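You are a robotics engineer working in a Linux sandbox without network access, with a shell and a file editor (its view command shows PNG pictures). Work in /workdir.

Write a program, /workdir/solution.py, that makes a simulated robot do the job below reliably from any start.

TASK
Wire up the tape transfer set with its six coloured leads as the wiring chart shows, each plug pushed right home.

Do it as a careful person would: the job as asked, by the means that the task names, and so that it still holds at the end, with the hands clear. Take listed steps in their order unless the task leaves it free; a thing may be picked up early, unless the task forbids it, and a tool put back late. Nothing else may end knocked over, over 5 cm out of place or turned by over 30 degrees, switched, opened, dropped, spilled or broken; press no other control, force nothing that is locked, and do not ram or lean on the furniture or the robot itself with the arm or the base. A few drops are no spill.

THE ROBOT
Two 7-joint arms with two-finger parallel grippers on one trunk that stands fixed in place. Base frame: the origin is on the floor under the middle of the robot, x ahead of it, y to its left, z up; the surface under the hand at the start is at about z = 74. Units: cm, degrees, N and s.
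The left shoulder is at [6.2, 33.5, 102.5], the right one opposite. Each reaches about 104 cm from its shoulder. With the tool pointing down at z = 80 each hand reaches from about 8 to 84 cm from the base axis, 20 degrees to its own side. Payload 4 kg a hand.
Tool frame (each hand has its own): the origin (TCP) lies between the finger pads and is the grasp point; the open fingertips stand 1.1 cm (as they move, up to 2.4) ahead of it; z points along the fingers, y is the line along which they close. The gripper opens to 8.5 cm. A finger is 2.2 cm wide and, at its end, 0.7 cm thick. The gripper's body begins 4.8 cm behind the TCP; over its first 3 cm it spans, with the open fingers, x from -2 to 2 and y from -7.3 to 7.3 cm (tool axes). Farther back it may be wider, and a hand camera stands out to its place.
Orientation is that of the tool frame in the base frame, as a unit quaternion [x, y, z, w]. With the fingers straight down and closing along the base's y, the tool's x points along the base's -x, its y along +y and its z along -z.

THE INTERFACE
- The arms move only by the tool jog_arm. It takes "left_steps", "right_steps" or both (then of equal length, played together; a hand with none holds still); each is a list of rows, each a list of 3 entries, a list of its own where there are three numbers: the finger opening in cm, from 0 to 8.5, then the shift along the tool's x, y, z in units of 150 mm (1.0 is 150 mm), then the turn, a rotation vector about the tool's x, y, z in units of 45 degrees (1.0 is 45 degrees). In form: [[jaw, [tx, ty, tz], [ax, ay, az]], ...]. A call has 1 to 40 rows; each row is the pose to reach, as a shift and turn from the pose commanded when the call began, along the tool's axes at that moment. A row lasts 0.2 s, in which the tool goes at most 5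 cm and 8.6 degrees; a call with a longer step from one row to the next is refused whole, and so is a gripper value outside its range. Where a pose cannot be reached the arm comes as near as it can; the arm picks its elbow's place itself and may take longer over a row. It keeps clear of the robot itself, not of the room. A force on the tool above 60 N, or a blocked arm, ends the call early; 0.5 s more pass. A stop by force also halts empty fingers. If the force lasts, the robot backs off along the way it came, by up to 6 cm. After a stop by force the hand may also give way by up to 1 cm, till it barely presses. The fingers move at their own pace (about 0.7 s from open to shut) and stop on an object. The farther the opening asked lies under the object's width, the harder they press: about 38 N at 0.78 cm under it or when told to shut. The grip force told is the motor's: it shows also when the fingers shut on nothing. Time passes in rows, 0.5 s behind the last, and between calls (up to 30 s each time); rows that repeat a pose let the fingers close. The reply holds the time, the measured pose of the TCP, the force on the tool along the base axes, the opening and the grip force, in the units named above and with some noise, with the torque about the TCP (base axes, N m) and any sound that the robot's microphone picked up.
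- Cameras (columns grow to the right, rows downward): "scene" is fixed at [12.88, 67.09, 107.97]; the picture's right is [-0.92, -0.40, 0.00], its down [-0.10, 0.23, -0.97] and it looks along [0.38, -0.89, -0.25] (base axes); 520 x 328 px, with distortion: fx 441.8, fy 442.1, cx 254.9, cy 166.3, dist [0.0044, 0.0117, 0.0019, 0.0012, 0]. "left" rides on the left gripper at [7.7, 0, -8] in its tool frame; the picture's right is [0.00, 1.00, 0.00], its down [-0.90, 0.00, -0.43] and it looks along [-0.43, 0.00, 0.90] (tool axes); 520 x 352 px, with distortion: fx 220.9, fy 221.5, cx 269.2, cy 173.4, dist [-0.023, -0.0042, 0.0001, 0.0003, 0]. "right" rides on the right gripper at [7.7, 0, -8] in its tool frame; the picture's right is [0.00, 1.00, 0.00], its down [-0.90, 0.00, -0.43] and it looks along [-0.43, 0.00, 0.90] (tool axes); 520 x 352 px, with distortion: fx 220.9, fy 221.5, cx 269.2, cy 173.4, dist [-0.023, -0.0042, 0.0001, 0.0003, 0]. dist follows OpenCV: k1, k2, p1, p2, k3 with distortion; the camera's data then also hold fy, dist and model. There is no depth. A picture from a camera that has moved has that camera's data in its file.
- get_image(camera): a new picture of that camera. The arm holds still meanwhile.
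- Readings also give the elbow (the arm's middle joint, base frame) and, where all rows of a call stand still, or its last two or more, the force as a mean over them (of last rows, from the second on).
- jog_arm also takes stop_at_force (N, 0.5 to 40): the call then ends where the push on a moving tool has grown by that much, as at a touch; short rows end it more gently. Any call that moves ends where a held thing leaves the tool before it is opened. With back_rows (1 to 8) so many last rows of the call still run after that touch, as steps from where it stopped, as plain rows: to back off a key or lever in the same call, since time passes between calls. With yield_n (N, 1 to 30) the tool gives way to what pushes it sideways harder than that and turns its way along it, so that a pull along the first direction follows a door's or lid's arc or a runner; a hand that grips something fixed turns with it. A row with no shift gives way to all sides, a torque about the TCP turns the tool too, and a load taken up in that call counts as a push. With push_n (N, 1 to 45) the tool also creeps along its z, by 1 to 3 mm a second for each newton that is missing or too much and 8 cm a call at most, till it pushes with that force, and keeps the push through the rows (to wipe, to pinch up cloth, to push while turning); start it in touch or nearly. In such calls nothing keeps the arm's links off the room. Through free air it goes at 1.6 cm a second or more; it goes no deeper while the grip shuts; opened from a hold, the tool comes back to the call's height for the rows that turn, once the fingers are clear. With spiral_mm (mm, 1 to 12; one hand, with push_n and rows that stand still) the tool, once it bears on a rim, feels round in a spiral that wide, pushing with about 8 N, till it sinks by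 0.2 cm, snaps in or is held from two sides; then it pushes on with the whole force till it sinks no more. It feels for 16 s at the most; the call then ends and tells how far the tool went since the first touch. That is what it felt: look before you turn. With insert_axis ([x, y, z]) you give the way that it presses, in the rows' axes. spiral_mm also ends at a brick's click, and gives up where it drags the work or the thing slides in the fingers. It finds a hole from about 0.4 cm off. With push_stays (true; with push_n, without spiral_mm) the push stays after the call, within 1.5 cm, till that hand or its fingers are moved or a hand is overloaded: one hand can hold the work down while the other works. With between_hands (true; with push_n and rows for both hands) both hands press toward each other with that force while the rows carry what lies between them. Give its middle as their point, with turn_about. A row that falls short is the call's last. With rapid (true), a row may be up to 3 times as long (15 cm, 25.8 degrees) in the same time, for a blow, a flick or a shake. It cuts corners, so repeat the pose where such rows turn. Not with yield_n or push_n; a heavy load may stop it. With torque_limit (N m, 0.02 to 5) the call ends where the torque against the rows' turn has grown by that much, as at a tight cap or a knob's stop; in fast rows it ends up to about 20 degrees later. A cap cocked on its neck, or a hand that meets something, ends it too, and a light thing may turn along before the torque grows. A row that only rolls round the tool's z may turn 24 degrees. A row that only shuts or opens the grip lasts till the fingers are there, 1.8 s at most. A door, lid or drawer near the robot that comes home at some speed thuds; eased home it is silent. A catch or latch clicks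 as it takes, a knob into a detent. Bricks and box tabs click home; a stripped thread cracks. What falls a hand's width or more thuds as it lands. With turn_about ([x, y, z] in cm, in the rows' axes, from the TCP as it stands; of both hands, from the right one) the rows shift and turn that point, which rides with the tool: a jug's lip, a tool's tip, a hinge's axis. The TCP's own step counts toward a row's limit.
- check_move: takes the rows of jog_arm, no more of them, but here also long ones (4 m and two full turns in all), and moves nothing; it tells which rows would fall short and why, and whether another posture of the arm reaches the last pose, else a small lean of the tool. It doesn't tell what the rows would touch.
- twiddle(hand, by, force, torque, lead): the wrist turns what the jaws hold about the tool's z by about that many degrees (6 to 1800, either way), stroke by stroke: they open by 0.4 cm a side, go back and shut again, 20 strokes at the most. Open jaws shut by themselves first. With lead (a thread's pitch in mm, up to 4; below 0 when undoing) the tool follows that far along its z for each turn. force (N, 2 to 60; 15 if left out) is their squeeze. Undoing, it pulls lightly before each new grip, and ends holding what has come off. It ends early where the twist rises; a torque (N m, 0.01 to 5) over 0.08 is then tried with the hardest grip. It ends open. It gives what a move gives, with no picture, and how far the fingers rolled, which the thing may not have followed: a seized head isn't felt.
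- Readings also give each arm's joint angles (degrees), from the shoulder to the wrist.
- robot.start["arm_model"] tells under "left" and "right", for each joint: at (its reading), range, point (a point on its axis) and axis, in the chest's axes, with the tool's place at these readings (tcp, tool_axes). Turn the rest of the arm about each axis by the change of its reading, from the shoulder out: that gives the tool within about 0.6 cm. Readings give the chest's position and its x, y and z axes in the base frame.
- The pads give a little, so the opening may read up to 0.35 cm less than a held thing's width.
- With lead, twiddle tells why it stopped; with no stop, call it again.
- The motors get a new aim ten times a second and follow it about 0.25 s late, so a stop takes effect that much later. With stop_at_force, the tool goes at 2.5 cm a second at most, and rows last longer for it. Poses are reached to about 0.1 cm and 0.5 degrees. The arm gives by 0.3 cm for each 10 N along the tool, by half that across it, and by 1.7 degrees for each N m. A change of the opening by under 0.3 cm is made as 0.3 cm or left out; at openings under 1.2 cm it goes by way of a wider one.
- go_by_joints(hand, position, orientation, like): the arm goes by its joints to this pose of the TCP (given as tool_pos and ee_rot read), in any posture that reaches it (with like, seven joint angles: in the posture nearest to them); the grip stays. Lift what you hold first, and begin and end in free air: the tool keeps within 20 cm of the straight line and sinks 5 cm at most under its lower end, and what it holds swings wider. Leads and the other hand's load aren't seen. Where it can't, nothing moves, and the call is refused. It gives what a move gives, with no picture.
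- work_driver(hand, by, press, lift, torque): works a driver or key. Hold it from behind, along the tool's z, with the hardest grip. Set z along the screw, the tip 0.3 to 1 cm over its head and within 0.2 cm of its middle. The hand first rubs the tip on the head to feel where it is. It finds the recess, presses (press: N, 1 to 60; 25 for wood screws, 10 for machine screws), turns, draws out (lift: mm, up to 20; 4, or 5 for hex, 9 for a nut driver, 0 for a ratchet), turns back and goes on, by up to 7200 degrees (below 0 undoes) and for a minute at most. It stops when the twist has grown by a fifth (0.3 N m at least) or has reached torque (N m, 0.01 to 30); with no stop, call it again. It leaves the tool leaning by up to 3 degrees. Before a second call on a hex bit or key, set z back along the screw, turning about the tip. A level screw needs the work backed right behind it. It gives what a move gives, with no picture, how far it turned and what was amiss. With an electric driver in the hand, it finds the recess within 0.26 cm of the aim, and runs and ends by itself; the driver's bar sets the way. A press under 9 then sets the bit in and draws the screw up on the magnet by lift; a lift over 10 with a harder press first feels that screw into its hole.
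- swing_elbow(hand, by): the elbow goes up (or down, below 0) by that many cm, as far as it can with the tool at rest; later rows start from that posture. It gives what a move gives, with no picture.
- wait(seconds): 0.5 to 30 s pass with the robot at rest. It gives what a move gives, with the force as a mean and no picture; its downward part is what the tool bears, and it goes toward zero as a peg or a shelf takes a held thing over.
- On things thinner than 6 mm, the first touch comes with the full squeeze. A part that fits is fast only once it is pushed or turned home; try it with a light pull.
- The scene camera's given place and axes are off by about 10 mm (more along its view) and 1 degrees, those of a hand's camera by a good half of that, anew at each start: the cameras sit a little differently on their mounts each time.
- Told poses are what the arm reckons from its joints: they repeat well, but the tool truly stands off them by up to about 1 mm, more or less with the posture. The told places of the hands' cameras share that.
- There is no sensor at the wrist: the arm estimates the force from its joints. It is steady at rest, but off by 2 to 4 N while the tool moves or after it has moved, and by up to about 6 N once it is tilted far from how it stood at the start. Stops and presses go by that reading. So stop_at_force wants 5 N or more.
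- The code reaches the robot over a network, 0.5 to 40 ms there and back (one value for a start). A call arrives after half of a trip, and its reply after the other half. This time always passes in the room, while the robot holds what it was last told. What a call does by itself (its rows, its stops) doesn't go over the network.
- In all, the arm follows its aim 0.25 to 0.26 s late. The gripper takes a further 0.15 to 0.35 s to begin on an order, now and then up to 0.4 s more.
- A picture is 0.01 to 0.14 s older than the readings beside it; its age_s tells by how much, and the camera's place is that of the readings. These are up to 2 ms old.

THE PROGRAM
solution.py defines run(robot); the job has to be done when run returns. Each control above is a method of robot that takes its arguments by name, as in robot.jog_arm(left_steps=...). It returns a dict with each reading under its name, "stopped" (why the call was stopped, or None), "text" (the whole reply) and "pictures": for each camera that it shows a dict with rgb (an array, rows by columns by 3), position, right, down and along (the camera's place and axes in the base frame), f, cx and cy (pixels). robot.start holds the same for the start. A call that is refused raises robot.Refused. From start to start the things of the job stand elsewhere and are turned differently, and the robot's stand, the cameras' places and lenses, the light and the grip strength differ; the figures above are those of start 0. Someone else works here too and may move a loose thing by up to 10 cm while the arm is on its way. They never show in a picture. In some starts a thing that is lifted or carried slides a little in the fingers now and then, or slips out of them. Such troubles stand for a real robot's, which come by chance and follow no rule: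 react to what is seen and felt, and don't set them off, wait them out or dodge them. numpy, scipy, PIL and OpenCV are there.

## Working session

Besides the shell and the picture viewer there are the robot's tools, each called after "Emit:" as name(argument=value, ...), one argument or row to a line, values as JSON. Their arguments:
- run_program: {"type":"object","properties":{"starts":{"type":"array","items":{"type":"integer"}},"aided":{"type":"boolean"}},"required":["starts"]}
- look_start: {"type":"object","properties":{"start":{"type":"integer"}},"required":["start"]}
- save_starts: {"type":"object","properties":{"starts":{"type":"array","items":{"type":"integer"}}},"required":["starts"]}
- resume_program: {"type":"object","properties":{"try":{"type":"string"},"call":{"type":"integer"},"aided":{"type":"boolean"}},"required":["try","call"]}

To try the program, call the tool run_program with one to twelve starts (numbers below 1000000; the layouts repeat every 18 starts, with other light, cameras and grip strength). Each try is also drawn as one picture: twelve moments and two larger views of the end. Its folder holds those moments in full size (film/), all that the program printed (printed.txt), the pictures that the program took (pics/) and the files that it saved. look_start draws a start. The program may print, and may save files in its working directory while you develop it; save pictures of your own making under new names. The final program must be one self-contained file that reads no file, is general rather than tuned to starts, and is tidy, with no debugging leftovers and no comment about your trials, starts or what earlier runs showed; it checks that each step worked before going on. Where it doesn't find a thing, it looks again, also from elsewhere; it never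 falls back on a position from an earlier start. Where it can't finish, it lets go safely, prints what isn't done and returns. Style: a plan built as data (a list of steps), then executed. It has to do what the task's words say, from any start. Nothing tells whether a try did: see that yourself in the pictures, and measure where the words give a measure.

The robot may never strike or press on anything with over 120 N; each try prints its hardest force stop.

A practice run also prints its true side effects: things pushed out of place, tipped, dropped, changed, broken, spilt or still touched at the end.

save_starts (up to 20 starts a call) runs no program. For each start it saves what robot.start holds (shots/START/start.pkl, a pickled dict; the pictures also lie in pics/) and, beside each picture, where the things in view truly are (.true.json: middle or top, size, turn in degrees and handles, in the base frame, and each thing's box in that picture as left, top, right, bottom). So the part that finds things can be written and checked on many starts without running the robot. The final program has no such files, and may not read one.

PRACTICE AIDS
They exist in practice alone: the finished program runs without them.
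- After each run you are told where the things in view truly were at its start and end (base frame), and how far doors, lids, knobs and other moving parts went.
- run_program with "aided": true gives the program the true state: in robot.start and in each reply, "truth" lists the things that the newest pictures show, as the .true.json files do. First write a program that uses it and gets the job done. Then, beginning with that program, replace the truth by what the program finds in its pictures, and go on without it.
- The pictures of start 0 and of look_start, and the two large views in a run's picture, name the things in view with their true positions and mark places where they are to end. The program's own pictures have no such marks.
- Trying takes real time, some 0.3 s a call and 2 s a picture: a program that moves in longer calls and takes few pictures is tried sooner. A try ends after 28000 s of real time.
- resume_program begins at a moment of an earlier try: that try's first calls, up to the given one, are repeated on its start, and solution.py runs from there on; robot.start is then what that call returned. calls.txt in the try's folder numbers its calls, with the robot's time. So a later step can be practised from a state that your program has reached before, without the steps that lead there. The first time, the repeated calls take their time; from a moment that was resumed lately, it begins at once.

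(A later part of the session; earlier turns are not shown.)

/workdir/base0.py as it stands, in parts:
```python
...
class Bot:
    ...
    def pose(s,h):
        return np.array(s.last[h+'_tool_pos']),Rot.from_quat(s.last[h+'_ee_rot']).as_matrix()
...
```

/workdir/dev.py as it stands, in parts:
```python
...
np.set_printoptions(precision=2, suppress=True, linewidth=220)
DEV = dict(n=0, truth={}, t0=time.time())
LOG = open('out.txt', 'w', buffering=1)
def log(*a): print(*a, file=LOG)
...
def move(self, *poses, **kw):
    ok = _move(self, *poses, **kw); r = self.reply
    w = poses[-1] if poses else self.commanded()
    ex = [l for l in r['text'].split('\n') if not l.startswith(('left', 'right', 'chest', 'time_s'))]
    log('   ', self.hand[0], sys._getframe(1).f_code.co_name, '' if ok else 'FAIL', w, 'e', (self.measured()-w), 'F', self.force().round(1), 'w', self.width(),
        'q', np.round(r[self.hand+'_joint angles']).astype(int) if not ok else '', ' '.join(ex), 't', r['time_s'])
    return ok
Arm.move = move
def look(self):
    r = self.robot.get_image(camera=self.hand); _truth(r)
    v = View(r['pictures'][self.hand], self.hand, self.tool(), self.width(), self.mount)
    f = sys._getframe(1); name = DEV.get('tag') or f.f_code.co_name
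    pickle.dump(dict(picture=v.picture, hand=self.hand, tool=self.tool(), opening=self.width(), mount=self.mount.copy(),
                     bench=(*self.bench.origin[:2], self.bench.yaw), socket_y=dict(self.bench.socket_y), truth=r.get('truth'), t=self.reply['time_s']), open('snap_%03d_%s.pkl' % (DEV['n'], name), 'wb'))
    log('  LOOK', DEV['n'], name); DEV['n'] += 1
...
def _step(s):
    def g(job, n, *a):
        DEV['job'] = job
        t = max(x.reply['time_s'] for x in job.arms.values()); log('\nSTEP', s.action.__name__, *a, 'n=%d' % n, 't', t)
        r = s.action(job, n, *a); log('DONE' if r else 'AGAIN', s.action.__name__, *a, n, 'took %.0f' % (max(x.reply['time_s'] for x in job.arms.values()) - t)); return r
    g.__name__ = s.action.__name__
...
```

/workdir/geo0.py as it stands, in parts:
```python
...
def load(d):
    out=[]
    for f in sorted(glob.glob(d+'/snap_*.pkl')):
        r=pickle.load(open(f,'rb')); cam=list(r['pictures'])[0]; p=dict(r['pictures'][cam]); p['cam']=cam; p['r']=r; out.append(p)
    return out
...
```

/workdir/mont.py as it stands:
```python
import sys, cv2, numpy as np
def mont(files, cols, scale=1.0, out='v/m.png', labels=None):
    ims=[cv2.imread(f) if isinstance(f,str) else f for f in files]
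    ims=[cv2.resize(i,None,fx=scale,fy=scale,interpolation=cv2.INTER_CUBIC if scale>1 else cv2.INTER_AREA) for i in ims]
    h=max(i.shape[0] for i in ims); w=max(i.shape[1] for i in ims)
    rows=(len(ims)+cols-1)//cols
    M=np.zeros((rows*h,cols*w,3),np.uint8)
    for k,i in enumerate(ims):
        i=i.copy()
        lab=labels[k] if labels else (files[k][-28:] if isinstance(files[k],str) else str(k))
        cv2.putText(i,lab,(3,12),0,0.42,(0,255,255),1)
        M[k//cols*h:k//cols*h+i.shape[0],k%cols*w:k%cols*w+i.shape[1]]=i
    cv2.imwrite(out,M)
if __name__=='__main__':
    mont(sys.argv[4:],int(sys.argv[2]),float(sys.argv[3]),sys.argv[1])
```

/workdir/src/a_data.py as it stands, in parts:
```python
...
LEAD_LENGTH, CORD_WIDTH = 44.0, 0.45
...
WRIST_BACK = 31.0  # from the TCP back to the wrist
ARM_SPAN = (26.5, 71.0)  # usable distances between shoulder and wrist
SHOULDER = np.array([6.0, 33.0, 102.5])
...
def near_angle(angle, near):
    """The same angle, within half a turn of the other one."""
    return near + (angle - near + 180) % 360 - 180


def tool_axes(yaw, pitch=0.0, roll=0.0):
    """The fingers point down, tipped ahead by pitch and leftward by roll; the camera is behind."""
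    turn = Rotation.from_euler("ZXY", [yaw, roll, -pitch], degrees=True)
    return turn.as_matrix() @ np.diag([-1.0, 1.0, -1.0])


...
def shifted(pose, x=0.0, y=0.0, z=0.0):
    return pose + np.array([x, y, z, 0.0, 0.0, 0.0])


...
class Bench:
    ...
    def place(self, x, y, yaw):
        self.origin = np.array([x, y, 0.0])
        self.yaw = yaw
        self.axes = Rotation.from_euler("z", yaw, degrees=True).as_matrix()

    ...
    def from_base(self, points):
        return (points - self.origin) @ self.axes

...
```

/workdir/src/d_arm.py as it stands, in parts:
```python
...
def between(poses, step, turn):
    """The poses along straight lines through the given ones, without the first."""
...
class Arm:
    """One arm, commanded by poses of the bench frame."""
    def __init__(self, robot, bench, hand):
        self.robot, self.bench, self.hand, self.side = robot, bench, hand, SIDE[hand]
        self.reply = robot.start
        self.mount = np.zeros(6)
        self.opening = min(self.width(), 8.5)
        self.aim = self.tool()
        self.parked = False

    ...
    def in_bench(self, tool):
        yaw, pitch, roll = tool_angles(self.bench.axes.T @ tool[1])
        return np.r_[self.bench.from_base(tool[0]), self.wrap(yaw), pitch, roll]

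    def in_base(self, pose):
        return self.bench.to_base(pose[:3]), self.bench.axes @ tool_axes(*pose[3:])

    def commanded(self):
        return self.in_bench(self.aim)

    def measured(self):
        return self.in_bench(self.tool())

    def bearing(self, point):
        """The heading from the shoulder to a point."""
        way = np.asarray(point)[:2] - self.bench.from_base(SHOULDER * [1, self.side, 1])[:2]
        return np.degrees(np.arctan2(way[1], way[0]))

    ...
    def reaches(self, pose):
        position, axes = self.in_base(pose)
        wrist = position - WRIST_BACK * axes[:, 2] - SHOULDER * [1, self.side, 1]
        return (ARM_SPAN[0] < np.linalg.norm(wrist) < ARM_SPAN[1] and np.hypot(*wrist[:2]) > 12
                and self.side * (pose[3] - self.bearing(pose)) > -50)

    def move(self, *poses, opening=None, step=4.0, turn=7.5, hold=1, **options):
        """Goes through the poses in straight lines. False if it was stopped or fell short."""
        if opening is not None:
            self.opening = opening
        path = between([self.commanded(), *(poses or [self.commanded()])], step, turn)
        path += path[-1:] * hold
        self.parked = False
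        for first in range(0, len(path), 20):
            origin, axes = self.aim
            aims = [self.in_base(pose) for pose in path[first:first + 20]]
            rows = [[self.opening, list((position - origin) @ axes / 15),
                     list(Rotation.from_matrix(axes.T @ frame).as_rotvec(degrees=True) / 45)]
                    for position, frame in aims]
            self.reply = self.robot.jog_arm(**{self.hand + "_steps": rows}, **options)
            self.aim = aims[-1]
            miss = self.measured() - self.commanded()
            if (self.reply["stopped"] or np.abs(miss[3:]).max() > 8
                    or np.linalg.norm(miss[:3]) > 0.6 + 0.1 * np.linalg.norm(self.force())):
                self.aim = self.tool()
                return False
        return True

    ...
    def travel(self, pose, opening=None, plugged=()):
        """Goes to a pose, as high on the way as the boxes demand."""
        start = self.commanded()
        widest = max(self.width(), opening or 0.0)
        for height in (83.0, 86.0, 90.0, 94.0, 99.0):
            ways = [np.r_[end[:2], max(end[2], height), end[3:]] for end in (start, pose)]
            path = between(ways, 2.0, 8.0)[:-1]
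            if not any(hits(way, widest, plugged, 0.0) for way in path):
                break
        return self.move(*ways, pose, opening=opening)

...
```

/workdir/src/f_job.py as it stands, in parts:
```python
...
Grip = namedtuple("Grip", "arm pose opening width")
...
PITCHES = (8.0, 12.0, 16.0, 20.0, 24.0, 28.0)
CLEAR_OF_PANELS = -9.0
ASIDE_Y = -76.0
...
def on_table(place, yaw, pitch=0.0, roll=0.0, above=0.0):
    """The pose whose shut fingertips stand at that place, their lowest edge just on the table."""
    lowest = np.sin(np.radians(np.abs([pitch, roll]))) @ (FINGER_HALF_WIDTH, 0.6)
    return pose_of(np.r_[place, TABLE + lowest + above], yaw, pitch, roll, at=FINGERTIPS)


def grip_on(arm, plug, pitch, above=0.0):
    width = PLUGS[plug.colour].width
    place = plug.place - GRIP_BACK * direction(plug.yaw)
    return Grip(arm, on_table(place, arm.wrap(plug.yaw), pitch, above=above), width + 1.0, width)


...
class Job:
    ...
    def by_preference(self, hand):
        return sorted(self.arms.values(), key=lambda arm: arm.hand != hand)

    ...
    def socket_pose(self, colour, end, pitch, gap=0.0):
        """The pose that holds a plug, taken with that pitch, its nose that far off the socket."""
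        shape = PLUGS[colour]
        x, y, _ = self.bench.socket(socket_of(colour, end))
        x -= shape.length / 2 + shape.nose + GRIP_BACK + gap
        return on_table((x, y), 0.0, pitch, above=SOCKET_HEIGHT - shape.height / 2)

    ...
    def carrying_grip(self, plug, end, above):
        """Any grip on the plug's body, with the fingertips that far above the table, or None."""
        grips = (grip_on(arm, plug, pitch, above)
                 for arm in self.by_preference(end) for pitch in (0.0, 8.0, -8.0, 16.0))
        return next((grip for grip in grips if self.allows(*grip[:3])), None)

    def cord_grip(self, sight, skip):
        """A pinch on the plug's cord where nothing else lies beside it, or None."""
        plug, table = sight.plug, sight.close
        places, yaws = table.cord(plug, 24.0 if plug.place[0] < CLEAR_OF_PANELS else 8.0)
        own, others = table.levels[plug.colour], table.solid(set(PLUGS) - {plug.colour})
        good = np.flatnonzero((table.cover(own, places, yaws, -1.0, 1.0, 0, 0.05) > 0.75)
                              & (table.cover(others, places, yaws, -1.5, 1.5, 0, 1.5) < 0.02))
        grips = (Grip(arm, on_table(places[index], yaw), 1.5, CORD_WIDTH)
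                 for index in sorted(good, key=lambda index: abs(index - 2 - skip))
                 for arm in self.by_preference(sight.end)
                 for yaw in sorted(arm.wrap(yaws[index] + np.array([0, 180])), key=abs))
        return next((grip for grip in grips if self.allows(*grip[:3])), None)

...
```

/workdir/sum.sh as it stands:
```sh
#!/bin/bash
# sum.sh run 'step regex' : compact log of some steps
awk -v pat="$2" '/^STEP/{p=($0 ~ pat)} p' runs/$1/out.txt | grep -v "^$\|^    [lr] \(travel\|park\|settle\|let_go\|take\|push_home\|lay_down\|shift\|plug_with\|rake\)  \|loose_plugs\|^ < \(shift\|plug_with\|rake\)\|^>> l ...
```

```bash
cd /workdir && cat src/c_leads.py; cat steps.sh sum.sh; for d in runs/015_start18 runs/015_start23; do echo $d; ls $d | head -8; wc -l $d/calls.txt $d/printed.txt; done; df -h . | tail -1; du -sh runs
```

```text
# ---------------------------------------------------------------- leads on the table

Plug = namedtuple("Plug", "colour place yaw score")  # place: the middle of its body, (x, y)
HUES = {"blue": 0.0, "green": 90.0, "yellow": 141.0, "red": 223.0}
CELL = 0.1


def along(place, yaw, offsets):
    """The points at (ahead, leftward) offsets from each of the places with their headings."""
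    ahead, left = direction(yaw)[..., None, :], direction(yaw + 90)[..., None, :]
    return place[..., None, :] + offsets[..., :1] * ahead + offsets[..., 1:] * left


def patch(back, front, inner, outer):
    """Offsets that cover a strip on either side of a line."""
    across = np.linspace(inner, outer, 2 + int((outer - inner) / 0.15))
    return grid(np.linspace(back, front, 2 + int((front - back) / 0.25)),
                np.r_[across, -across]).reshape(-1, 2)


def disc(diameter):
    return cv2.getStructuringElement(cv2.MORPH_ELLIPSE, (int(diameter / CELL) | 1,) * 2)


def widened(mask, diameter):
    return cv2.dilate(np.uint8(mask), disc(diameter)) > 0


def lead_levels(rgb, seen):
    """For each lead, how far each cell of a flattened picture is covered by it, from 0 to 1."""
    rgb = cv2.GaussianBlur(rgb, (0, 0), 0.6) + 8
    unclipped = rgb.max(-1) < 255
    rgb /= np.median((rgb / rgb.mean(-1, keepdims=True))[seen], 0)
    red, green, blue = np.moveaxis(np.log(rgb), -1, 0)
    chroma = (blue - red) + 1j * (2 * green - red - blue)
    hue, strength = np.degrees(np.angle(chroma)), np.abs(chroma) * seen
    nearest = np.argmin([np.abs(near_angle(hue - own, 0)) for own in HUES.values()], 0)

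    def relative(amount, least):
        amount = amount.astype(np.float32)
        return np.clip(2 * amount / np.maximum(cv2.dilate(amount, disc(0.9)), least) - 0.5, 0, 1)

    levels = {colour: relative(np.ptp(rgb, axis=-1) * (nearest == k) * (strength > 0.25), 1.0)
              * widened((nearest == k) & (strength > 0.5), 0.5)
              for k, colour in enumerate(HUES)}
    plain = seen & ~widened(strength > 0.45, 0.3) & ~widened(levels["blue"] > 0.5, 0.5)
    light = np.uint8(np.minimum(rgb.mean(-1), 255))
    around = cv2.medianBlur(cv2.morphologyEx(light, cv2.MORPH_CLOSE, disc(1.3)), 45) + 1.0
    beside = cv2.morphologyEx(light, cv2.MORPH_OPEN, disc(2.1)) + 1.0
    weight = np.float32(plain & unclipped)
    bluish = (cv2.GaussianBlur(chroma.real * weight, (0, 0), 1.0)
              / np.maximum(cv2.GaussianBlur(weight, (0, 0), 1.0), 0.3))
    levels["grey"] = relative(np.minimum(bluish, 0.16), 0.1) * plain
    lighter = np.log((light + 1.0) / np.maximum(1.05 * around, 1.17 * beside))
    levels["white"] = relative(np.minimum(lighter, 0.3) * (bluish < 0.1), 0.2) * plain
    return {colour: level.astype(np.float32) for colour, level in levels.items()}


class TableMap:
    """A picture laid flat on the table. `levels` tell, from 0 to 1, where each lead shows."""

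    CORNER = np.array([TABLE_FRONT - 3, TABLE_RIGHT - 2])

    def __init__(self, view, bench, height=0.5):
        self.eye, self.z = bench.from_base(view.camera()[0]), TABLE + height
        self.points = grid(np.arange(self.CORNER[0], 0.8, CELL),
                           np.arange(self.CORNER[1], TABLE_LEFT + 2, CELL), [self.z])[:, :, 0]
        in_base = bench.to_base(self.points)
        way = self.points - self.eye
        seen = view.shows(in_base) & (np.hypot(way[..., 0], way[..., 1]) < -1.3 * way[..., 2])
        seen &= self.points[..., 0] < 0.5 * way[..., 0] / way[..., 2]
        self.seen = seen.astype(np.float32)
        self.levels = lead_levels(view.colours(in_base), seen)
        coloured = np.max([self.levels[colour] for colour in HUES], 0)
        self.uncovered = self.seen * (1 - 0.8 * np.float32(widened(coloured > 0.5, 0.3)))

    def at(self, layer, points):
        """A layer's values at any array of places."""
        cells = (points - self.CORNER) / CELL
        return map_coordinates(layer, np.moveaxis(cells, -1, 0), order=1)

    def likeness(self, colour, places, yaws):
        """How much the outline at each place and heading is that of a plug with its cord."""
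        shape = PLUGS[colour]
        slant = (places - self.eye[:2]) / (self.eye[2] - self.z)
        ahead, aside = (np.abs((slant * direction(yaws + turn)).sum(-1)) for turn in (0, 90))
        long = shape.length / 2 + 0.4 * shape.height * ahead
        wide = (np.hypot(1, aside) * shape.width if shape.round else shape.width + aside * shape.height) / 2
        half = np.stack([long, wide], -1)[..., None, :]

        def mean(shares, extra=(0.0, 0.0)):
            shares = np.array(shares, float).reshape(-1, 2)
            points = along(places, yaws, shares * half + np.sign(shares) * extra)
            seen = np.maximum(self.at(self.uncovered if colour == "grey" else self.seen, points).mean(-1), 0.5)
            return self.at(self.levels[colour], points).mean(-1) / seen

        flanks, front = grid([-0.8, -0.4, 0, 0.4, 0.8], [-1, 1]), grid([1], [-0.5, 0, 0.5])
        sides = mean(flanks, (0, -0.2)) - mean(flanks, (0, 0.2))
        end = mean(front, (-0.25, 0)) - mean(front, (0.25, 0))
        shoulders = mean([(-1, 1), (-1, -1)], (-0.25, -0.17)) - mean([(-1, 1), (-1, -1)], (0.35, 0))
        tail = mean([(-1.3, 0), (-1.7, 0), (-2.1, 0)]) - mean([(2.1, 0), (2.6, 0)])
        return np.maximum(sides, 0) * (0.1 + 0.35 * end + 0.2 * shoulders + 0.35 * tail)

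    def plugs(self, colour):
        """What looks like a plug of that colour, the best first."""
        core = cv2.blur(self.levels[colour], (7, 7))[::2, ::2]
        places = self.points[::2, ::2, :2][(core > 0.62) & (self.points[::2, ::2, 0] < -0.9) & (self.points[::2, ::2, 0] > TABLE_FRONT)]
        if not len(places):
            return []
        yaws = np.arange(0, 360, 10.0)
        scores = np.array([self.likeness(colour, places, np.full(len(places), yaw)) for yaw in yaws])
        found = []
        while len(found) < 5 and scores.max() > 0.2:
            turn, index = np.unravel_index(scores.argmax(), scores.shape)
            found.append(self.refined(colour, places[index], yaws[turn]))
            scores[:, np.linalg.norm(places - places[index], axis=1) < 3.4] = 0
        return sorted(found, key=lambda plug: -plug.score)

    def refined(self, colour, place, yaw):
        """The middle of the best fits around a first guess."""
        steps = np.linspace(-1, 1, 11)
        tries = np.r_[place, yaw] + grid(0.45 * steps, 0.45 * steps, 12 * steps).reshape(-1, 3)
        scores = self.likeness(colour, tries[:, :2], tries[:, 2])
        best = np.average(tries, 0, np.maximum(scores - 0.92 * scores.max(), 0) + 1e-9)
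        return Plug(colour, best[:2], near_angle(best[2], 0), scores.max())

    def cord(self, plug, length=24.0, step=0.6):
        """Follows the cord from the plug's boot: its places, and its headings toward the plug."""
        start = plug.place - 2.3 * direction(plug.yaw)
        paths, totals = np.array([[np.r_[start, plug.yaw]]]), np.zeros(1)
        bends = np.arange(-16, 17, 4.0)
        for _ in range(int(length / step)):
            yaws = paths[:, -1, 2:] + bends
            places = paths[:, -1, None, :2] - step * direction(yaws)
            shown = self.at(self.levels[plug.colour], along(places, yaws, patch(0, 0, 0, 0.15))).mean(-1)
            gains = (totals[:, None] + shown - 0.35 * (bends / 16) ** 2).ravel()
            ends = np.dstack([places, yaws]).reshape(-1, 3)
            order = np.argsort(-gains)
            distinct = np.unique(np.round(ends[order] / [0.15, 0.15, 6]), axis=0, return_index=True)[1]
            keep = order[np.sort(distinct)[:150]]
            paths = np.concatenate([paths[keep // len(bends)], ends[keep, None]], 1)
            totals = gains[keep]
        return paths[0, 1:, :2], paths[0, 1:, 2]

    def solid(self, colours, diameter=0.3):
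        """Where those leads lie, without what is narrower than the diameter."""
        return np.float32(np.max([cv2.morphologyEx(np.uint8(self.levels[colour] > 0.5), cv2.MORPH_OPEN,
                                                   disc(diameter)) for colour in colours], 0))

    def cover(self, layer, places, yaws, *strip):
        """The share of a strip, from each place and heading, that the layer covers."""
        return self.at(layer, along(places, yaws, patch(*strip))).mean(-1)

    def hindrance(self, plug):
        """What is in the way of fingers beside the plug: "nothing", a "cord", or "more"."""
        shape, others = PLUGS[plug.colour], set(PLUGS) - {plug.colour}
        half = shape.width / 2

        def cover(layer, *strip):
            return self.cover(layer, plug.place, plug.yaw, *strip)

        if (plug.score < 0.45 or cover(self.solid(others), -1.1, 1.1, 0, half - 0.15) > 0.05
                or cover(self.solid(others, 0.9), -1.5, 0.9, half + 0.3, half + 1.2) > 0.04):
            return "more"
        if (cover(self.solid(PLUGS), -1.5, 0.9, half + 0.5, half + 1.2) > 0.03
                or cover(self.solid(others), -2.0, 1.1, 0, half + 0.5) > 0.02
                or cover(self.solid(others & set(HUES)), 1.1, 1.4 + shape.nose, 0, half) > 0.05):
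            return "cord"
        return "nothing"

    def room(self, plug):
        """How far each cell is from any lead, the plug and the cord just behind it left out."""
        own = np.uint8(self.solid([plug.colour]))
        for place in (plug.place, *self.cord(plug, 14.0)[0]):
            cv2.circle(own, np.int32((place - self.CORNER)[::-1] / CELL).tolist(), int(2.4 / CELL), 0, -1)
        free = np.uint8(own + self.solid(set(PLUGS) - {plug.colour}) == 0)
        return CELL * cv2.distanceTransform(free, cv2.DIST_L2, 5)
#!/bin/bash
# steps.sh run-prefix : steps that needed more than the usual attempts
for d in runs/$1*; do echo -n "${d#runs/}: "; grep "^DONE\|^AGAIN" $d/out.txt | awk '{k=$2; for(i=3;i<NF-2;i++)k=k" "$i; if(!(k in n))o[++c]=k; n[k]++; t[k]+=$NF; ok[k]=($1=="DONE")} END{for(i=1;i<=c;i++){k=o[i]; if(n[k]>(k~/pull/?2:1)+'${2:-0}'||!ok[k]) printf "%s%s x%d %ds; ", ok[k]?"":"NOT ",k,n[k],t[k]}; print ""}' | sed 's/plug_in //g; s/pull_aside/PA/g; s/draw_out/DO/g; s/ left/L/g; s/ right/R/g'; done
runs/015_start18
0 total
runs/015_start23
0 total
/dev/vda        252G  2.2G   79G   3% /
716M	runscat: sum.sh: No such file or directory
wc: runs/015_start18/calls.txt: No such file or directory
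wc: runs/015_start18/printed.txt: No such file or directory
wc: runs/015_start23/calls.txt: No such file or directory
wc: runs/015_start23/printed.txt: No such file or directory
```

```bash
cd /workdir && cat src/b_cal.py; cat t0.py
```

```text
# ---------------------------------------------------------------- pictures

class View:
    """A hand camera's picture. `mount` corrects its told place: a shift and a rotation vector."""

    def __init__(self, picture, hand, tool, opening, mount):
        self.picture, self.hand, self.opening, self.mount = picture, hand, opening, mount
        self.tool_position, self.tool_axes = tool
        self.rgb = np.asarray(picture["rgb"], np.float32)

    def camera(self):
        """The camera's place and axes in the base frame."""
        axes = np.array([self.picture[key] for key in ("right", "down", "along")]).T
        return (np.asarray(self.picture["position"]) + axes @ self.mount[:3],
                axes @ Rotation.from_rotvec(self.mount[3:]).as_matrix())

    def project(self, points):
        """Pixels of points of the base frame."""
        centre, axes = self.camera()
        seen = (points - centre) @ axes
        depth = np.maximum(seen[..., 2], 0.4 * np.linalg.norm(seen, axis=-1))
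        x, y = seen[..., 0] / depth, seen[..., 1] / depth
        k1, k2, p1, p2, k3 = self.picture["dist"]
        r2 = x * x + y * y
        radial = 1 + r2 * (k1 + r2 * (k2 + r2 * k3))
        x, y = (x * radial + 2 * p1 * x * y + p2 * (r2 + 2 * x * x),
                y * radial + p1 * (r2 + 2 * y * y) + 2 * p2 * x * y)
        return np.stack([self.picture["f"] * x + self.picture["cx"],
                         self.picture["fy"] * y + self.picture["cy"]], -1)

    def colours(self, points):
        """What the picture shows at a two-dimensional array of points."""
        pixels = self.project(points).astype(np.float32)
        colours = cv2.remap(self.rgb, pixels, None, cv2.INTER_CUBIC, None, cv2.BORDER_REPLICATE)
        return np.maximum(colours, 0)

    def shows(self, points):
        """Which points lie in the picture and are not behind the hand's own fingers."""
        pixels = self.project(points)
        inside = ((pixels > 2) & (pixels < np.array(self.rgb.shape[1::-1]) - 3)).all(-1)
        eye = (self.camera()[0] - self.tool_position) @ self.tool_axes
        ray = (points - self.tool_position) @ self.tool_axes - eye
        hit = eye + ray * ((1.2 - eye[0]) / np.minimum(ray[..., :1], -1e-6))
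        aside, ahead = np.abs(hit[..., 1]) - self.opening / 2, hit[..., 2]
        finger = ((ahead < FINGER_REACH + 0.3) & (aside < 1.5 + 1.3 * np.maximum(0, -0.3 - ahead))
                  & (aside > -0.3 - 0.45 * (FINGER_REACH - ahead)))
        return inside & ~finger & (ahead > -4.6)

    def on_tool(self, points):
        return points @ self.tool_axes.T + self.tool_position


def tint(rgb, colour):
    """How strongly the pixels show a lead's colour; for white and grey, how light they are."""
    red, green, blue = np.moveaxis(rgb, -1, 0)
    if colour == "yellow":
        return np.minimum(red, green) - blue - np.abs(red - 1.15 * green)
    if colour == "red":
        return red - np.maximum(green, blue) - np.abs(green - blue)
    if colour == "green":
        return green - np.maximum(red, blue)
    if colour == "blue":
        return blue - np.maximum(red, green)
    return rgb.min(-1)


def peak(scores):
    """The highest score of a map, and its place to a fraction of a cell."""
    cell = np.unravel_index(scores.argmax(), scores.shape)
    place = np.array(cell, float)
    for axis, line in enumerate((scores[:, cell[1]], scores[cell[0]])):
        if 0 < cell[axis] < len(line) - 1:
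            before, top, after = line[cell[axis] - 1:cell[axis] + 2]
            place[axis] += 0.5 * (before - after) / min(before - 2 * top + after, -1e-9)
    return scores[cell], place


def match(view, place, pattern, size, search, reading, step=0.05):
    """Slides a pattern of half that size over a plane; place(a, b) gives the plane's points.

    Returns the correlation for each shift up to `search`, cell by cell of `step`.
    """
    def cells(half):
        return np.arange(-round(half / step), round(half / step) + 1) * step

    a, b = np.moveaxis(grid(cells(size[0]), cells(size[1])), -1, 0)
    template = cv2.GaussianBlur(pattern(a, b).astype(np.float32), (0, 0), 0.08 / step)
    a, b = np.moveaxis(grid(cells(size[0] + search), cells(size[1] + search)), -1, 0)
    patch = reading(view.colours(place(a, b))).astype(np.float32)
    return cv2.matchTemplate(patch, template, cv2.TM_CCOEFF_NORMED)


def shift_of(scores, step=0.05):
    score, place = peak(scores)
    return score, (place - (np.array(scores.shape) - 1) / 2) * step


# ---------------------------------------------------------------- sockets and camera mounts

def find_row(view):
    """The rough place of the socket row in a picture from above: (score, x, y, yaw)."""
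    step = 0.25
    xs, ys = np.arange(35, 90, step), np.arange(-85, 60, step)
    points = grid(xs, ys, [TABLE + SOCKET_HEIGHT])[:, :, 0]
    rgb = cv2.GaussianBlur(view.colours(points), (0, 0), 0.7)
    rings = {}
    for colour in ("yellow", "red", "green", "blue", "white"):
        level = np.clip(tint(rgb, colour) / (rgb.mean(-1) + 25), 0, 0.6)
        if colour == "white":
            level = np.clip(np.log((rgb.min(-1) + 25) / (cv2.blur(rgb.min(-1), (9, 9)) + 25)), 0, 0.6)
        beside = np.maximum(np.roll(level, 7, 1), np.roll(level, -7, 1))
        rings[colour] = (level - beside) * view.shows(points)
    found = []
    for yaw in np.arange(-20, 20.1, 1.0):
        along = direction(yaw + 90) / step
        total = sum(np.roll(rings[colour], tuple(np.round(-y * along).astype(int)), (0, 1))
                    for colour, y in SOCKETS.values() if colour in rings)
        score, (i, j) = peak(total)
        found.append((score, xs[0] + i * step, ys[0] + j * step, yaw))
    return max(found)


def socket_scores(view, bench, name, search):
    """Correlation with the socket's coloured surround, for shifts along y and z."""
    colour = SOCKETS[name].colour
    centre = bench.socket(name)

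    def place(a, b):
        return bench.to_base(centre + np.stack([0 * a, a, b], -1))

    def ring(a, b):
        return (np.hypot(a, b) < 0.78) & (np.hypot(a, b) > 0.22)

    def frame(a, b):
        half = PLUGS[colour].width / 4 + 0.65
        return (abs(a) < half) & (abs(b) < 0.68) & ~((abs(a) < half - 0.4) & (abs(b) < 0.28))

    pattern, size = (ring, (1.15, 1.0)) if PLUGS[colour].round else (frame, (1.5, 0.95))
    return match(view, place, pattern, size, search, lambda rgb: tint(rgb, colour))


def find_sockets(view, bench, search):
    """The pixels of the sockets in a picture, by name."""
    eye = bench.from_base(view.camera()[0])
    corners = np.array([[0, a, b] for a in (-1.2, 1.2) for b in (-0.9, 0.9)])
    scores = {name: socket_scores(view, bench, name, search) for name in SOCKETS
              if view.shows(bench.to_base(bench.socket(name) + corners)).all()
              and abs(bench.socket_y[name] - eye[1]) < 1.4 * abs(eye[0])}
    if not scores:
        return {}
    common = shift_of(sum(np.maximum(score, 0) ** 2 for score in scores.values()))[1]
    pixels = {}
    for name, score in scores.items():
        best, shift = shift_of(score)
        if best > 0.7 and np.abs(shift - common).max() < 0.3 + 0.3 * search:
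            pixels[name] = view.project(bench.to_base(bench.socket(name) + np.r_[0, shift]))
    return pixels


TIP_EDGE = np.array([FINGER_HALF_WIDTH, 0.0, 2.32])  # the shut fingertips' edge next to the camera


def find_fingertip(view):
    """The pixel of the shut fingers' tip, seen dark against the table, or None."""
    def place(a, b):
        return view.on_tool(TIP_EDGE + np.stack([0 * a, a, b - 0.6], -1))

    def outline(a, b):
        return 1.0 - ((abs(a) < 0.55) & (b < 0.6) | (abs(a) < 1.12) & (b < -0.25))

    scores = match(view, place, outline, (1.5, 1.2), 3.0, lambda rgb: rgb.max(-1))
    best, shift = shift_of(scores)
    return view.project(view.on_tool(TIP_EDGE + np.r_[0, shift])) if best > 0.75 else None


def adjust(bench, mounts, sightings, tips):
    """Fits the bench's place, the sockets' places and both camera mounts to what was seen.

    sightings: (view, {socket: pixel}); tips: (view, pixel). Returns the typical miss in pixels.
    """
    nominal = np.array([socket.y for socket in SOCKETS.values()])
    rough = np.r_[bench.origin[:2], bench.yaw]
    spread = np.r_[5, 5, 5, np.tile([0.6] * 3 + [0.012] * 3, 2), np.full(len(SOCKETS), 0.06)]

    def misses(change):
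        bench.place(*(rough + change[:3]))
        mounts["left"][:], mounts["right"][:] = change[3:9], change[9:15]
        bench.socket_y = dict(zip(SOCKETS, nominal + change[15:]))
        out = [view.project(bench.to_base(np.array([bench.socket(name) for name in pixels])))
               - np.array(list(pixels.values())) for view, pixels in sightings if pixels]
        out += [[2, 0.5] * (view.project(view.on_tool(TIP_EDGE)) - pixel) for view, pixel in tips]
        return np.concatenate([miss.ravel() for miss in out])

    start = np.r_[0, 0, 0, mounts["left"], mounts["right"], np.zeros(len(SOCKETS))]
    fit = least_squares(lambda change: np.r_[misses(change) / 0.3, change / spread], start,
                        x_scale=spread, loss="soft_l1", f_scale=2.0)
    return np.median(np.abs(misses(fit.x)))

import sys,glob,pickle,time
exec(''.join(open(f).read() for f in sorted(glob.glob('src/*.py'))))
np.set_printoptions(precision=2,suppress=True,linewidth=200)
from mont import mont
def load(f):
    r=pickle.load(open(f,'rb')); v=View(r['picture'],r['hand'],r['tool'],r['opening'],r['mount']); v.bench=Bench(*r['bench']); v.bench.socket_y=r['socket_y']
    v.truth=r['truth']; v.file=f; v.name=f.split('/')[-1][9:-4]; v.tag=f.split('start')[-1].replace('/snap','')[:-4]; return v
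def views(pat): return [load(f) for f in sorted(glob.glob(pat))]
def bgr(rgb): return np.clip(rgb[...,::-1],0,255).astype(np.uint8).copy()
def true_plugs(v,col):
    return [(v.bench.from_base(np.array(t['centre'])),t['yaw']+90-v.bench.yaw,t.get('tilt')) for t in v.truth or [] if t['name']==col+' plug']
PAL=dict(yellow=(0,220,255),white=(255,255,255),red=(0,0,255),green=(0,200,0),grey=(255,0,255),blue=(255,100,0))
def show(v,centre,half=(7,12),scale=2,m=None,draw=None):
    m=m or TableMap(v,v.bench)
    P=grid(centre[0]+np.arange(half[0],-half[0],-.1/scale),centre[1]+np.arange(half[1],-half[1],-.1/scale),[74.5])[:,:,0]
    im=bgr(255*(v.colours(v.bench.to_base(P))/255)**.8)
    L=np.clip(sum(m.at(m.levels[c],P[...,:2])[...,None]*PAL[c] for c in PAL)+40*(1-m.at(m.seen,P[...,:2]))[...,None],0,255).astype(np.uint8)
    px=lambda p:(int((centre[1]+half[1]-p[1])*10*scale),int((centre[0]+half[0]-p[0])*10*scale))
    if draw: draw(im,px,m)
    return np.hstack([im,L])
```

```bash
cd /workdir && ls && ls runs | tr '\n' ' ' | cut -c1-1500; ls runs/014* | head -8; cat build.sh
```

```text
base0.py
build.sh
dev.py
e1.py
e2.py
e3.py
geo0.py
kin0.py
lib1.py
mont.py
pics
runs
sh.py
shots
solution.py
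src
start0
steps.sh
t0.py
t1.py
t2.py
tcal.py
tfind.py
v
view1.py
x_survey.py
002_start0 003_start0 004_start0 005_start0 006_start0 007_start0 009_start0 009_start12 009_start9 010_start0 010_start108 010_start126 010_start18 010_start36 010_start54 010_start72 010_start90 011_start38 011_start46 011_start48 012_start19 012_start20 012_start21 012_start22 012_start23 012_start24 012_start28 012_start29 012_start30 012_start31 012_start32 012_start33 013_start18 013_start20 013_start22 013_start30 014_start0 015_start18 015_start19 015_start20 015_start21 015_start22 015_start23 015_start24 015_start28 015_start29 015_start30 015_start33 015_start34 
#!/bin/bash
# build.sh [extra files] : final sources, then the extras
cd /workdir; cat src/*.py "$@" > solution.py && python -c "import ast;ast.parse(open('solution.py').read())" && wc -l solution.py
```

```bash
cd /workdir && for d in runs/*; do echo -n "${d#runs/}:$(ls $d | wc -l) "; done; echo; cat src/*.py dev.py | cmp - solution.py && echo same; ls -la --time-style=full-iso src dev.py solution.py *.py | awk '{print $5,$6,$7,$9}' | cut -c1-70; cat mont.py tfind.py
```

```text
002_start0:5 003_start0:18 004_start0:19 005_start0:21 006_start0:4 007_start0:5 009_start0:6 009_start12:6 009_start9:6 010_start0:7 010_start108:7 010_start126:7 010_start18:7 010_start36:7 010_start54:7 010_start72:7 010_start90:7 011_start38:51 011_start46:51 011_start48:50 012_start19:37 012_start20:36 012_start21:37 012_start22:39 012_start23:38 012_start24:38 012_start28:38 012_start29:37 012_start30:38 012_start31:39 012_start32:39 012_start33:37 013_start18:159 013_start20:187 013_start22:149 013_start30:168 014_start0:0 015_start18:0 015_start19:0 015_start20:0 015_start21:0 015_start22:0 015_start23:0 015_start24:0 015_start28:0 015_start29:0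 015_start30:0 015_start33:0 015_start34:0 
same
2298 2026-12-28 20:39:01.756469361 base0.py
4008 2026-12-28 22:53:10.179521777 dev.py
4008 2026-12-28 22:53:10.179521777 dev.py
1226 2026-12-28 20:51:03.432268745 e1.py
2941 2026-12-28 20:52:59.665328308 e2.py
2307 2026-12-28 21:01:40.770710387 e3.py
1091 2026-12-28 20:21:28.194570028 geo0.py
537 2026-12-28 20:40:43.234403042 kin0.py
5654 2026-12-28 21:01:40.763203258 lib1.py
813 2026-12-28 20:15:49.577246800 mont.py
543 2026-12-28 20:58:27.105340276 sh.py
59670 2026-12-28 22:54:59.005595824 solution.py
59670 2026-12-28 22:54:59.005595824 solution.py
1455 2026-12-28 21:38:28.471661658 t0.py
2007 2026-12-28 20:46:24.976996563 t1.py
425 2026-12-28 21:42:50.541437622 t2.py
1432 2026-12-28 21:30:23.961410335 tcal.py
2391 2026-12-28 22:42:49.297569154 tfind.py
846 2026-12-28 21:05:34.653355902 view1.py
1686 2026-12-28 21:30:24.013410337 x_survey.py
   
   
   
4096 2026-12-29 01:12:17.935235811 .
4096 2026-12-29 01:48:16.227326844 ..
5640 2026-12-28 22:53:10.147026819 a_data.py
9216 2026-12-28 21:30:23.950870598 b_cal.py
9672 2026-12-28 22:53:10.150870889 c_leads.py
7018 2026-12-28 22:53:10.149420639 d_arm.py
2974 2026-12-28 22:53:10.178555657 e_survey.py
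21142 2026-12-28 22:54:50.003631837 f_job.py
import sys, cv2, numpy as np
def mont(files, cols, scale=1.0, out='v/m.png', labels=None):
    ims=[cv2.imread(f) if isinstance(f,str) else f for f in files]
    ims=[cv2.resize(i,None,fx=scale,fy=scale,interpolation=cv2.INTER_CUBIC if scale>1 else cv2.INTER_AREA) for i in ims]
    h=max(i.shape[0] for i in ims); w=max(i.shape[1] for i in ims)
    rows=(len(ims)+cols-1)//cols
    M=np.zeros((rows*h,cols*w,3),np.uint8)
    for k,i in enumerate(ims):
        i=i.copy()
        lab=labels[k] if labels else (files[k][-28:] if isinstance(files[k],str) else str(k))
        cv2.putText(i,lab,(3,12),0,0.42,(0,255,255),1)
        M[k//cols*h:k//cols*h+i.shape[0],k%cols*w:k%cols*w+i.shape[1]]=i
    cv2.imwrite(out,M)
if __name__=='__main__':
    mont(sys.argv[4:],int(sys.argv[2]),float(sys.argv[3]),sys.argv[1])
from t0 import *
from multiprocessing import Pool
def one(f):
    v=load(f); m=TableMap(v,v.bench); out=[]
    if v.name in('map_from','aim_at'): kind='pre' if v.name=='aim_at' else 'out' if m.eye[2]>96 else 'close'
    else: kind=v.name.split('_')[0]
    for col in PLUGS:
        if v.name not in('out','map_from','aim_at') and not v.name.endswith(col): continue
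        if col=='blue': 
            out+=[(kind,col,'?',p.score,0,0,0,v.tag,p.place) for p in m.plugs(col)]; continue
        T=true_plugs(v,col)
        if v.name=='aim_at':
            tp=v.bench.from_base(v.tool_position); T=[t for t in T if np.linalg.norm(t[0][:2]-tp[:2])<1.6]
            if not T: continue
        F=m.plugs(col); used=set()
        for c,yaw,_ in T:
            if c[2]>75.3:
                sh=m.eye+(c-m.eye)*(m.eye[2]-m.z)/(m.eye[2]-c[2]); used|={k for k,p in enumerate(F) if np.linalg.norm(p.place-sh[:2])<3}; continue
            near=[k for k,p in enumerate(F) if np.linalg.norm(p.place-c[:2])<1.5]; used|=set(near)
            if m.at(m.seen,along(c[:2],yaw,patch(-3,2.5,0,1.3))).min()<.5: continue
            if near:
                p=F[near[0]]; e=p.place-c[:2]; out.append((kind,col,'hit',p.score,e@direction(yaw),e@direction(yaw+90),near_angle(p.yaw-yaw,0),v.tag,c[:2],f,m.hindrance(p)))
            else: out.append((kind,col,'miss',0,0,0,0,v.tag,c[:2],f))
        if v.name!='aim_at': out+=[(kind,col,'false',p.score,0,0,0,v.tag,p.place,f) for k,p in enumerate(F) if k not in used and -33<p.place[0]]
    return out
if __name__=='__main__':
    cv2.setNumThreads(1)
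    fs=[f for pat in sys.argv[1:] for f in sorted(glob.glob(pat)) if '012_start24' not in f and f.split('/')[-1][9:12] in('out','clo','pre','map','aim') and not('013' in f and int(f.split('/')[-1][5:8])%2)]
    t=time.time(); R=sum(Pool(2).map(one,fs),[]); print(len(fs),time.time()-t); pickle.dump(R,open('/tmp/R.pkl','wb'))
    print(np.histogram([r[3] for r in R if r[2]=='?'],np.arange(.2,1.01,.1))[0])
    for kind in('out','close','pre'):
      for col in PLUGS:
        H=np.array([r[3:7] for r in R if r[:3]==(kind,col,'hit')]); Fa=sorted([r[3] for r in R if r[:3]==(kind,col,'false')])[::-1]
        if len(H): print(kind,col,len(H),'miss',sum(r[:3]==(kind,col,'miss') for r in R),'sc',np.percentile(H[:,0],[0,3,10,50]),'mean',H[:,1:].mean(0),'sd',H[:,1:].std(0),'false',np.array(Fa[:3]),sum(x>.4 for x in Fa))
```

```bash
cd /workdir && cat kin0.py; python -c "
import pickle,numpy as np
s=pickle.load(open('shots/0/start.pkl','rb'))
m=s['arm_model']
for h in ('left','right'):
    print(h)
    for k,v in m[h].items():
        if isinstance(v,list) and isinstance(v[0],dict):
            for j in v: print('  ',j)
        else: print(' ',k,v)
print([k for k in m]); print(list(s))
" | cut -c1-220; grep -h "check_move\|fall" -r runs/00[2-7]*/out.txt runs/00[2-7]*/printed.txt 2>/dev/null | head -12 | cut -c1-400
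```

```text
import numpy as np,pickle
from scipy.spatial.transform import Rotation as Rot
def fk(m,q,chest):
    R=np.eye(3); t=np.zeros(3); P=[];A=[]
    for i in range(7):
        p=R@np.array(m['point'][i])+t; a=R@np.array(m['axis'][i]); a/=np.linalg.norm(a)
        P.append(p+chest);A.append(a)
        Q=Rot.from_rotvec(a*np.radians(q[i]-m['at'][i])).as_matrix()
        R=Q@R; t=Q@(t-p)+p
    return R@np.array(m['tcp'])+t+chest, R@np.array(m['tool_axes']).T, np.array(P),np.array(A)
def jac(p,P,A): return np.vstack([np.cross(A,p-P).T,A.T])
left
  at [23.95, 23.25, -15.57, 68.54, 6.11, 88.94, 141.59]
  range [[-175.0, 175.0], [-126.0, 126.0], [-175.0, 175.0], [2.0, 145.0], [-175.0, 175.0], [-117.0, 117.0], [-175.0, 175.0]]
  point [[6.0, 33.0, -12.84], [6.22, 33.49, 0.0], [14.07, 30.7, 19.33], [21.26, 26.84, 38.73], [37.2, 13.39, 38.42], [45.49, 6.79, 38.24], [45.49, 6.78, 21.49]]
  axis [[0.0, 0.0, -1.0], [0.4059, 0.9139, 0.0], [0.3608, -0.1602, 0.9188], [0.6164, 0.7803, -0.106], [0.7834, -0.6213, -0.0177], [0.6214, 0.7835, 0.0005], [0.0009, -0.0001, -1.0]]
  slides [False, False, False, False, False, False, False]
  tcp [45.5, 6.78, 7.29]
  tool_axes [[-1.0, 0.0001, -0.0009], [0.0001, 1.0, -0.0001], [0.0009, -0.0001, -1.0]]
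right
  at [28.4, 21.78, 55.11, 86.41, -18.04, 81.01, -152.5]
  range [[-175.0, 175.0], [-126.0, 126.0], [-175.0, 175.0], [2.0, 145.0], [-175.0, 175.0], [-117.0, 117.0], [-175.0, 175.0]]
  point [[6.0, -33.0, -12.84], [6.26, -33.47, 0.0], [13.43, -30.32, 19.54], [20.55, -26.06, 38.88], [39.06, -35.03, 35.48], [48.35, -39.85, 33.85], [48.41, -39.83, 17.11]]
  axis [[0.0, 0.0, 1.0], [-0.4756, 0.8797, 0.0], [-0.3264, -0.1764, -0.9286], [0.398, 0.8654, -0.3043], [-0.8761, 0.4569, 0.1537], [0.4627, 0.8865, 0.0017], [-0.0031, -0.0003, 1.0]]
  slides [False, False, False, False, False, False, False]
  tcp [48.45, -39.83, 2.9]
  tool_axes [[-1.0, 0.0011, -0.0031], [0.0011, 1.0, 0.0003], [0.0031, 0.0003, -1.0]]
['left', 'right']
['stopped', 'text', 'time_s', 'left_tool_pos', 'left_ee_rot', 'left_force', 'left_ft_torque', 'left_width', 'left_gripper_force', 'left_joint angles', 'left_elbow', 'right_tool_pos', 'right_ee_rot', 'right_force', 'right
```

```bash
cd /workdir && grep -h FAIL runs/013*/out.txt runs/012*/out.txt runs/011*/out.txt | cut -c1-330 | head -20; grep -n "check_move" *.py | head
```

```text
    r carry FAIL [-20.   -75.7   79.35 -90.     0.     0.  ] e [-0.05  6.05  0.03  1.68  0.    0.16] F [-0.2  0.   0.8] w 0.0 q [-68  36 -27 117  30  33 112] stopped in row 20 (right hand): the held thing left the tool; the commanded pose is now the measured one t 208.9
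    r travel FAIL [ -29.68  -35.86   82.63 -104.57   30.      0.  ] e [  4.07   0.46   1.47  70.83 -28.33   0.03] F [-2.6  0.8  3.1] w 2.18 q [-18  15 -42 145  27  25  99]  t 496.2
    r plug_with FAIL [ -4.8  -16.    82.57   0.    30.     0.  ] e [-22.2  -16.29   0.42 -50.44   0.17  -0.15] F [-2.3 -0.5  3. ] w 1.18 q [ 30  36 -52 145  62  60  -8]  t 517.9
    l let_go FAIL [-35.72 -20.43  82.85  90.14   0.     0.  ] e [ 0.02  0.01  0.7   0.24 -0.08  0.24] F [ 0.7  0.2 -0.5] w 1.81 q [ 67  37 -16 100  13  46   0]  t 873.7
    r park FAIL [ -21.41    4.35  100.   -101.      0.      0.  ] e [-0.01 -0.15 -4.41  0.45 -0.19  0.31] F [1.9 1.1 0.5] w 1.81 q [ 70  70 -12   2  12 107   9]  t 445.9
    r park FAIL [ -21.6     3.21  100.   -101.      0.      0.  ] e [-0.12 -0.01 -1.42  0.13 -0.41  0.04] F [1.3 1.  0.5] w 1.85 q [ 69  67 -13   4  12 109   9]  t 536.8
    l park FAIL [-24.   -60.51 100.   270.     0.     0.  ] e [ 0.06  0.2  -1.56  0.16  0.49 -0.  ] F [ 0.6 -1.   1.5] w 2.04 q [  72   67   30    2  -30  111 -161]  t 1327.3
    r plug_with FAIL [ -5.25 -45.6   82.71   0.    30.     0.  ] e [-17.74 -11.89   0.53 -58.69   0.26  -0.14] F [ 2.1 -0.8  1.9] w 1.0 q [  1  53 -76 145  68  82 -13]  t 1367.4
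    r plug_with FAIL [ -4.75 -56.1   82.75   0.    30.     0.  ] e [-13.96  -4.89   0.52 -55.62   0.07  -0.39] F [-0.9 -1.   1.6] w 1.66 q [-14  62 -86 145  75  95  -2]  t 1517.5
    r travel FAIL [-28. -44.  88. -20.   5.   0.] e [ 0.76 -0.56  0.82 -1.   -0.34  0.05] F [0.5 1.3 1.5] w 0.0 q [-36  -6 -54 145  -3  35 143]  t 42.1
lib1.py:58:        return s.r.check_move(**{h+'_steps':s.rows(h,s.path(h,ways,15,25))})
```

```bash
cd /workdir && python - <<'E'
import re
def sub(f,a,b):
    s=open(f).read(); assert s.count(a)==1,(f,a,s.count(a)); open(f,'w').write(s.replace(a,b))
sub('src/d_arm.py','''        self.reply = robot.start
''','''        self.shoulder = SHOULDER * [1, self.side, 1]
        self.reply = robot.start
''')
sub('src/d_arm.py','self.bench.from_base(SHOULDER * [1, self.side, 1])[:2]','self.bench.from_base(self.shoulder)[:2]')
sub('src/d_arm.py','''axes[:, 2] - SHOULDER * [1, self.side, 1]
''','''axes[:, 2] - self.shoulder
''')
sub('src/d_arm.py','''    def move(self, *poses,''','''    def eased(self, pose):
        """The pose, leaned just so far that the wrist is neither too near nor too far for the arm."""
        position, axes = self.in_base(pose)
        way = position - self.shoulder
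        span = np.linalg.norm(way - WRIST_BACK * axes[:, 2])
        wanted = np.clip(span, ARM_SPAN[0] - 1, ARM_SPAN[1] + 1)
        if span == wanted:
            return pose
        hinge = np.sign(wanted - span) * np.array([-way[1], way[0], 0.0]) / np.hypot(*way[:2])
        leans = Rotation.from_rotvec(np.outer(np.arange(0, 40, 0.25), hinge), degrees=True)
        spans = np.linalg.norm(way - WRIST_BACK * leans.apply(axes[:, 2]), axis=1)
        leaned = self.in_bench((position, leans[np.abs(spans - wanted).argmin()].as_matrix() @ axes))
        return np.r_[pose[:3], near_angle(leaned[3], pose[3]), leaned[4:]]

    def path(self, ways, step, turn):
        """The poses that lead from the first of the ways through the others, eased where need be."""
        return between([ways[0], *map(self.eased, between(ways, step, turn))], step + 0.01, turn + 0.01)

    def move(self, *poses,''')
sub('src/d_arm.py','path = between([self.commanded(), *(poses or [self.commanded()])], step, turn)','path = self.path([self.commanded(), *(poses or [self.commanded()])], step, turn)')
sub('src/d_arm.py','path = between(ways, 2.0, 8.0)[:-1]','path = self.path(ways, 2.0, 8.0)[:-1]')
sub('src/f_job.py','for pitch in (0.0, 8.0, -8.0, 16.0))','for pitch in LEANS)')
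sub('src/f_job.py','''CLEAR_OF_PANELS = -9.0''','''LEANS = (0.0, 8.0, -8.0, 16.0, -16.0, 24.0, -24.0)
CLEAR_OF_PANELS = -9.0''')
sub('src/f_job.py','''        grips = (grip_on(arm, plug, pitch, above)
                 for arm in self.by_preference(end) for pitch in LEANS)''','''        grips = (grip_on(arm, plug, pitch, above) for arm in self.by_preference(end) for pitch in LEANS)''')
sub('src/f_job.py','''        grips = (Grip(arm, on_table(places[index], yaw), 1.5, CORD_WIDTH)
                 for index in sorted(good, key=lambda index: abs(index - 2 - skip))
                 for arm in self.by_preference(sight.end)
''','''        grips = (Grip(arm, on_table(places[index], yaw, pitch), 1.5, CORD_WIDTH)
                 for index in sorted(good, key=lambda index: abs(index - 2 - skip))
                 for arm in self.by_preference(sight.end) for pitch in LEANS
''')
sub('dev.py','''log('\\nSTEP', s.action''','''assert t < CAP, 'cap'; log('\\nSTEP', s.action''')
sub('dev.py',"DEV = dict(","CAP = 1700\nDEV = dict(")
sub('dev.py',"""    w = poses[-1] if poses else self.commanded()
""","""    w = self.eased(poses[-1]) if poses else self.commanded()
""")
sub('dev.py',"Arm.move = move\n","""Arm.move = move
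_park = Arm.park
def park(self):
    was = self.parked; _park(self); r = self.reply
    if not was: log('   ', self.hand[0], 'parked', self.measured(), np.round(r[self.hand+'_joint angles']).astype(int), r['stopped'] or '', 't', r['time_s'])
Arm.park = park
""")
E
cat > sum.sh <<'E'
#!/bin/bash
# sum.sh RUN 'regex' [width] : the log of the steps whose header matches
awk -v p="$2" '/^STEP/{on=($0~p)} on' runs/$1/out.txt | grep -v "^    [lr] \(travel\|settle\|let_go\|park\|take\|push_home\)  \|parked\|^$\|>> locate\|>> shift\|>> rake\|>> plug_with\|LOOK.*held" | sed 's/  */ /g; s/\[ /[/g; s/; the commanded pose is now the measured one//' | awk '/LOOK/{printf "L%s ",$2; next} {print}' | cut -c1-${3:-170}
E
chmod +x sum.sh
cat > tplan.py <<'E'
from t0 import *
class Stub:
    Refused=Exception
    start=pickle.load(open('shots/0/start.pkl','rb'))
def job_at(x,y,yaw=0):
    j=Job(Stub()); j.bench.place(x,y,yaw); return j
if __name__=='__main__':
    j=job_at(51.4,8.1); a=j.arms['right']
    f=j.socket_pose('grey','right',24.); b=shifted(f,x=-9,z=2.4)
    t=time.time(); P=a.path([np.array([-16,-60,80,-90,24,0.]),np.array([-16,-54,82,0,24,0.]),b,f],2,6); print(time.time()-t)
    for p in P[::3]: print(p, np.linalg.norm(a.in_base(p)[0]-31*a.in_base(p)[1][:,2]-a.shoulder).round(1))
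    print(max(np.degrees(Rotation.from_matrix(tool_axes(*p[3:]).T@tool_axes(*q[3:])).magnitude()) for p,q in zip(P,P[1:])))
E
python tplan.py; ./build.sh dev.py
```

```text
0.003728628158569336
[-16.   -59.6   80.13 -84.    24.     0.  ] 29.3
[-16.   -58.4   80.53 -66.    24.     0.  ] 25.7
[-16.   -57.8   80.73 -56.98  21.87  -1.05] 25.5
[-16.   -57.2   80.93 -47.94  19.52  -1.57] 25.5
[-16.   -56.6   81.13 -38.94  17.87  -1.19] 25.5
[-16.   -56.    81.33 -29.98  16.76  -0.39] 25.5
[-16.   -55.    81.67 -15.08  16.87   1.28] 25.5
[-16.   -54.4   81.87  -6.11  17.83   2.04] 25.5
[-15.5  -52.09  82.07  -0.13  17.66   2.32] 25.5
[-14.01 -46.34  82.28  -0.1   15.86   1.35] 25.5
[-12.53 -40.6   82.49   0.01  17.25  -0.1 ] 25.6
[ -7.13 -40.6   81.05   0.    24.     0.  ] 26.6
6.0005816108521755
1261 solution.py
```

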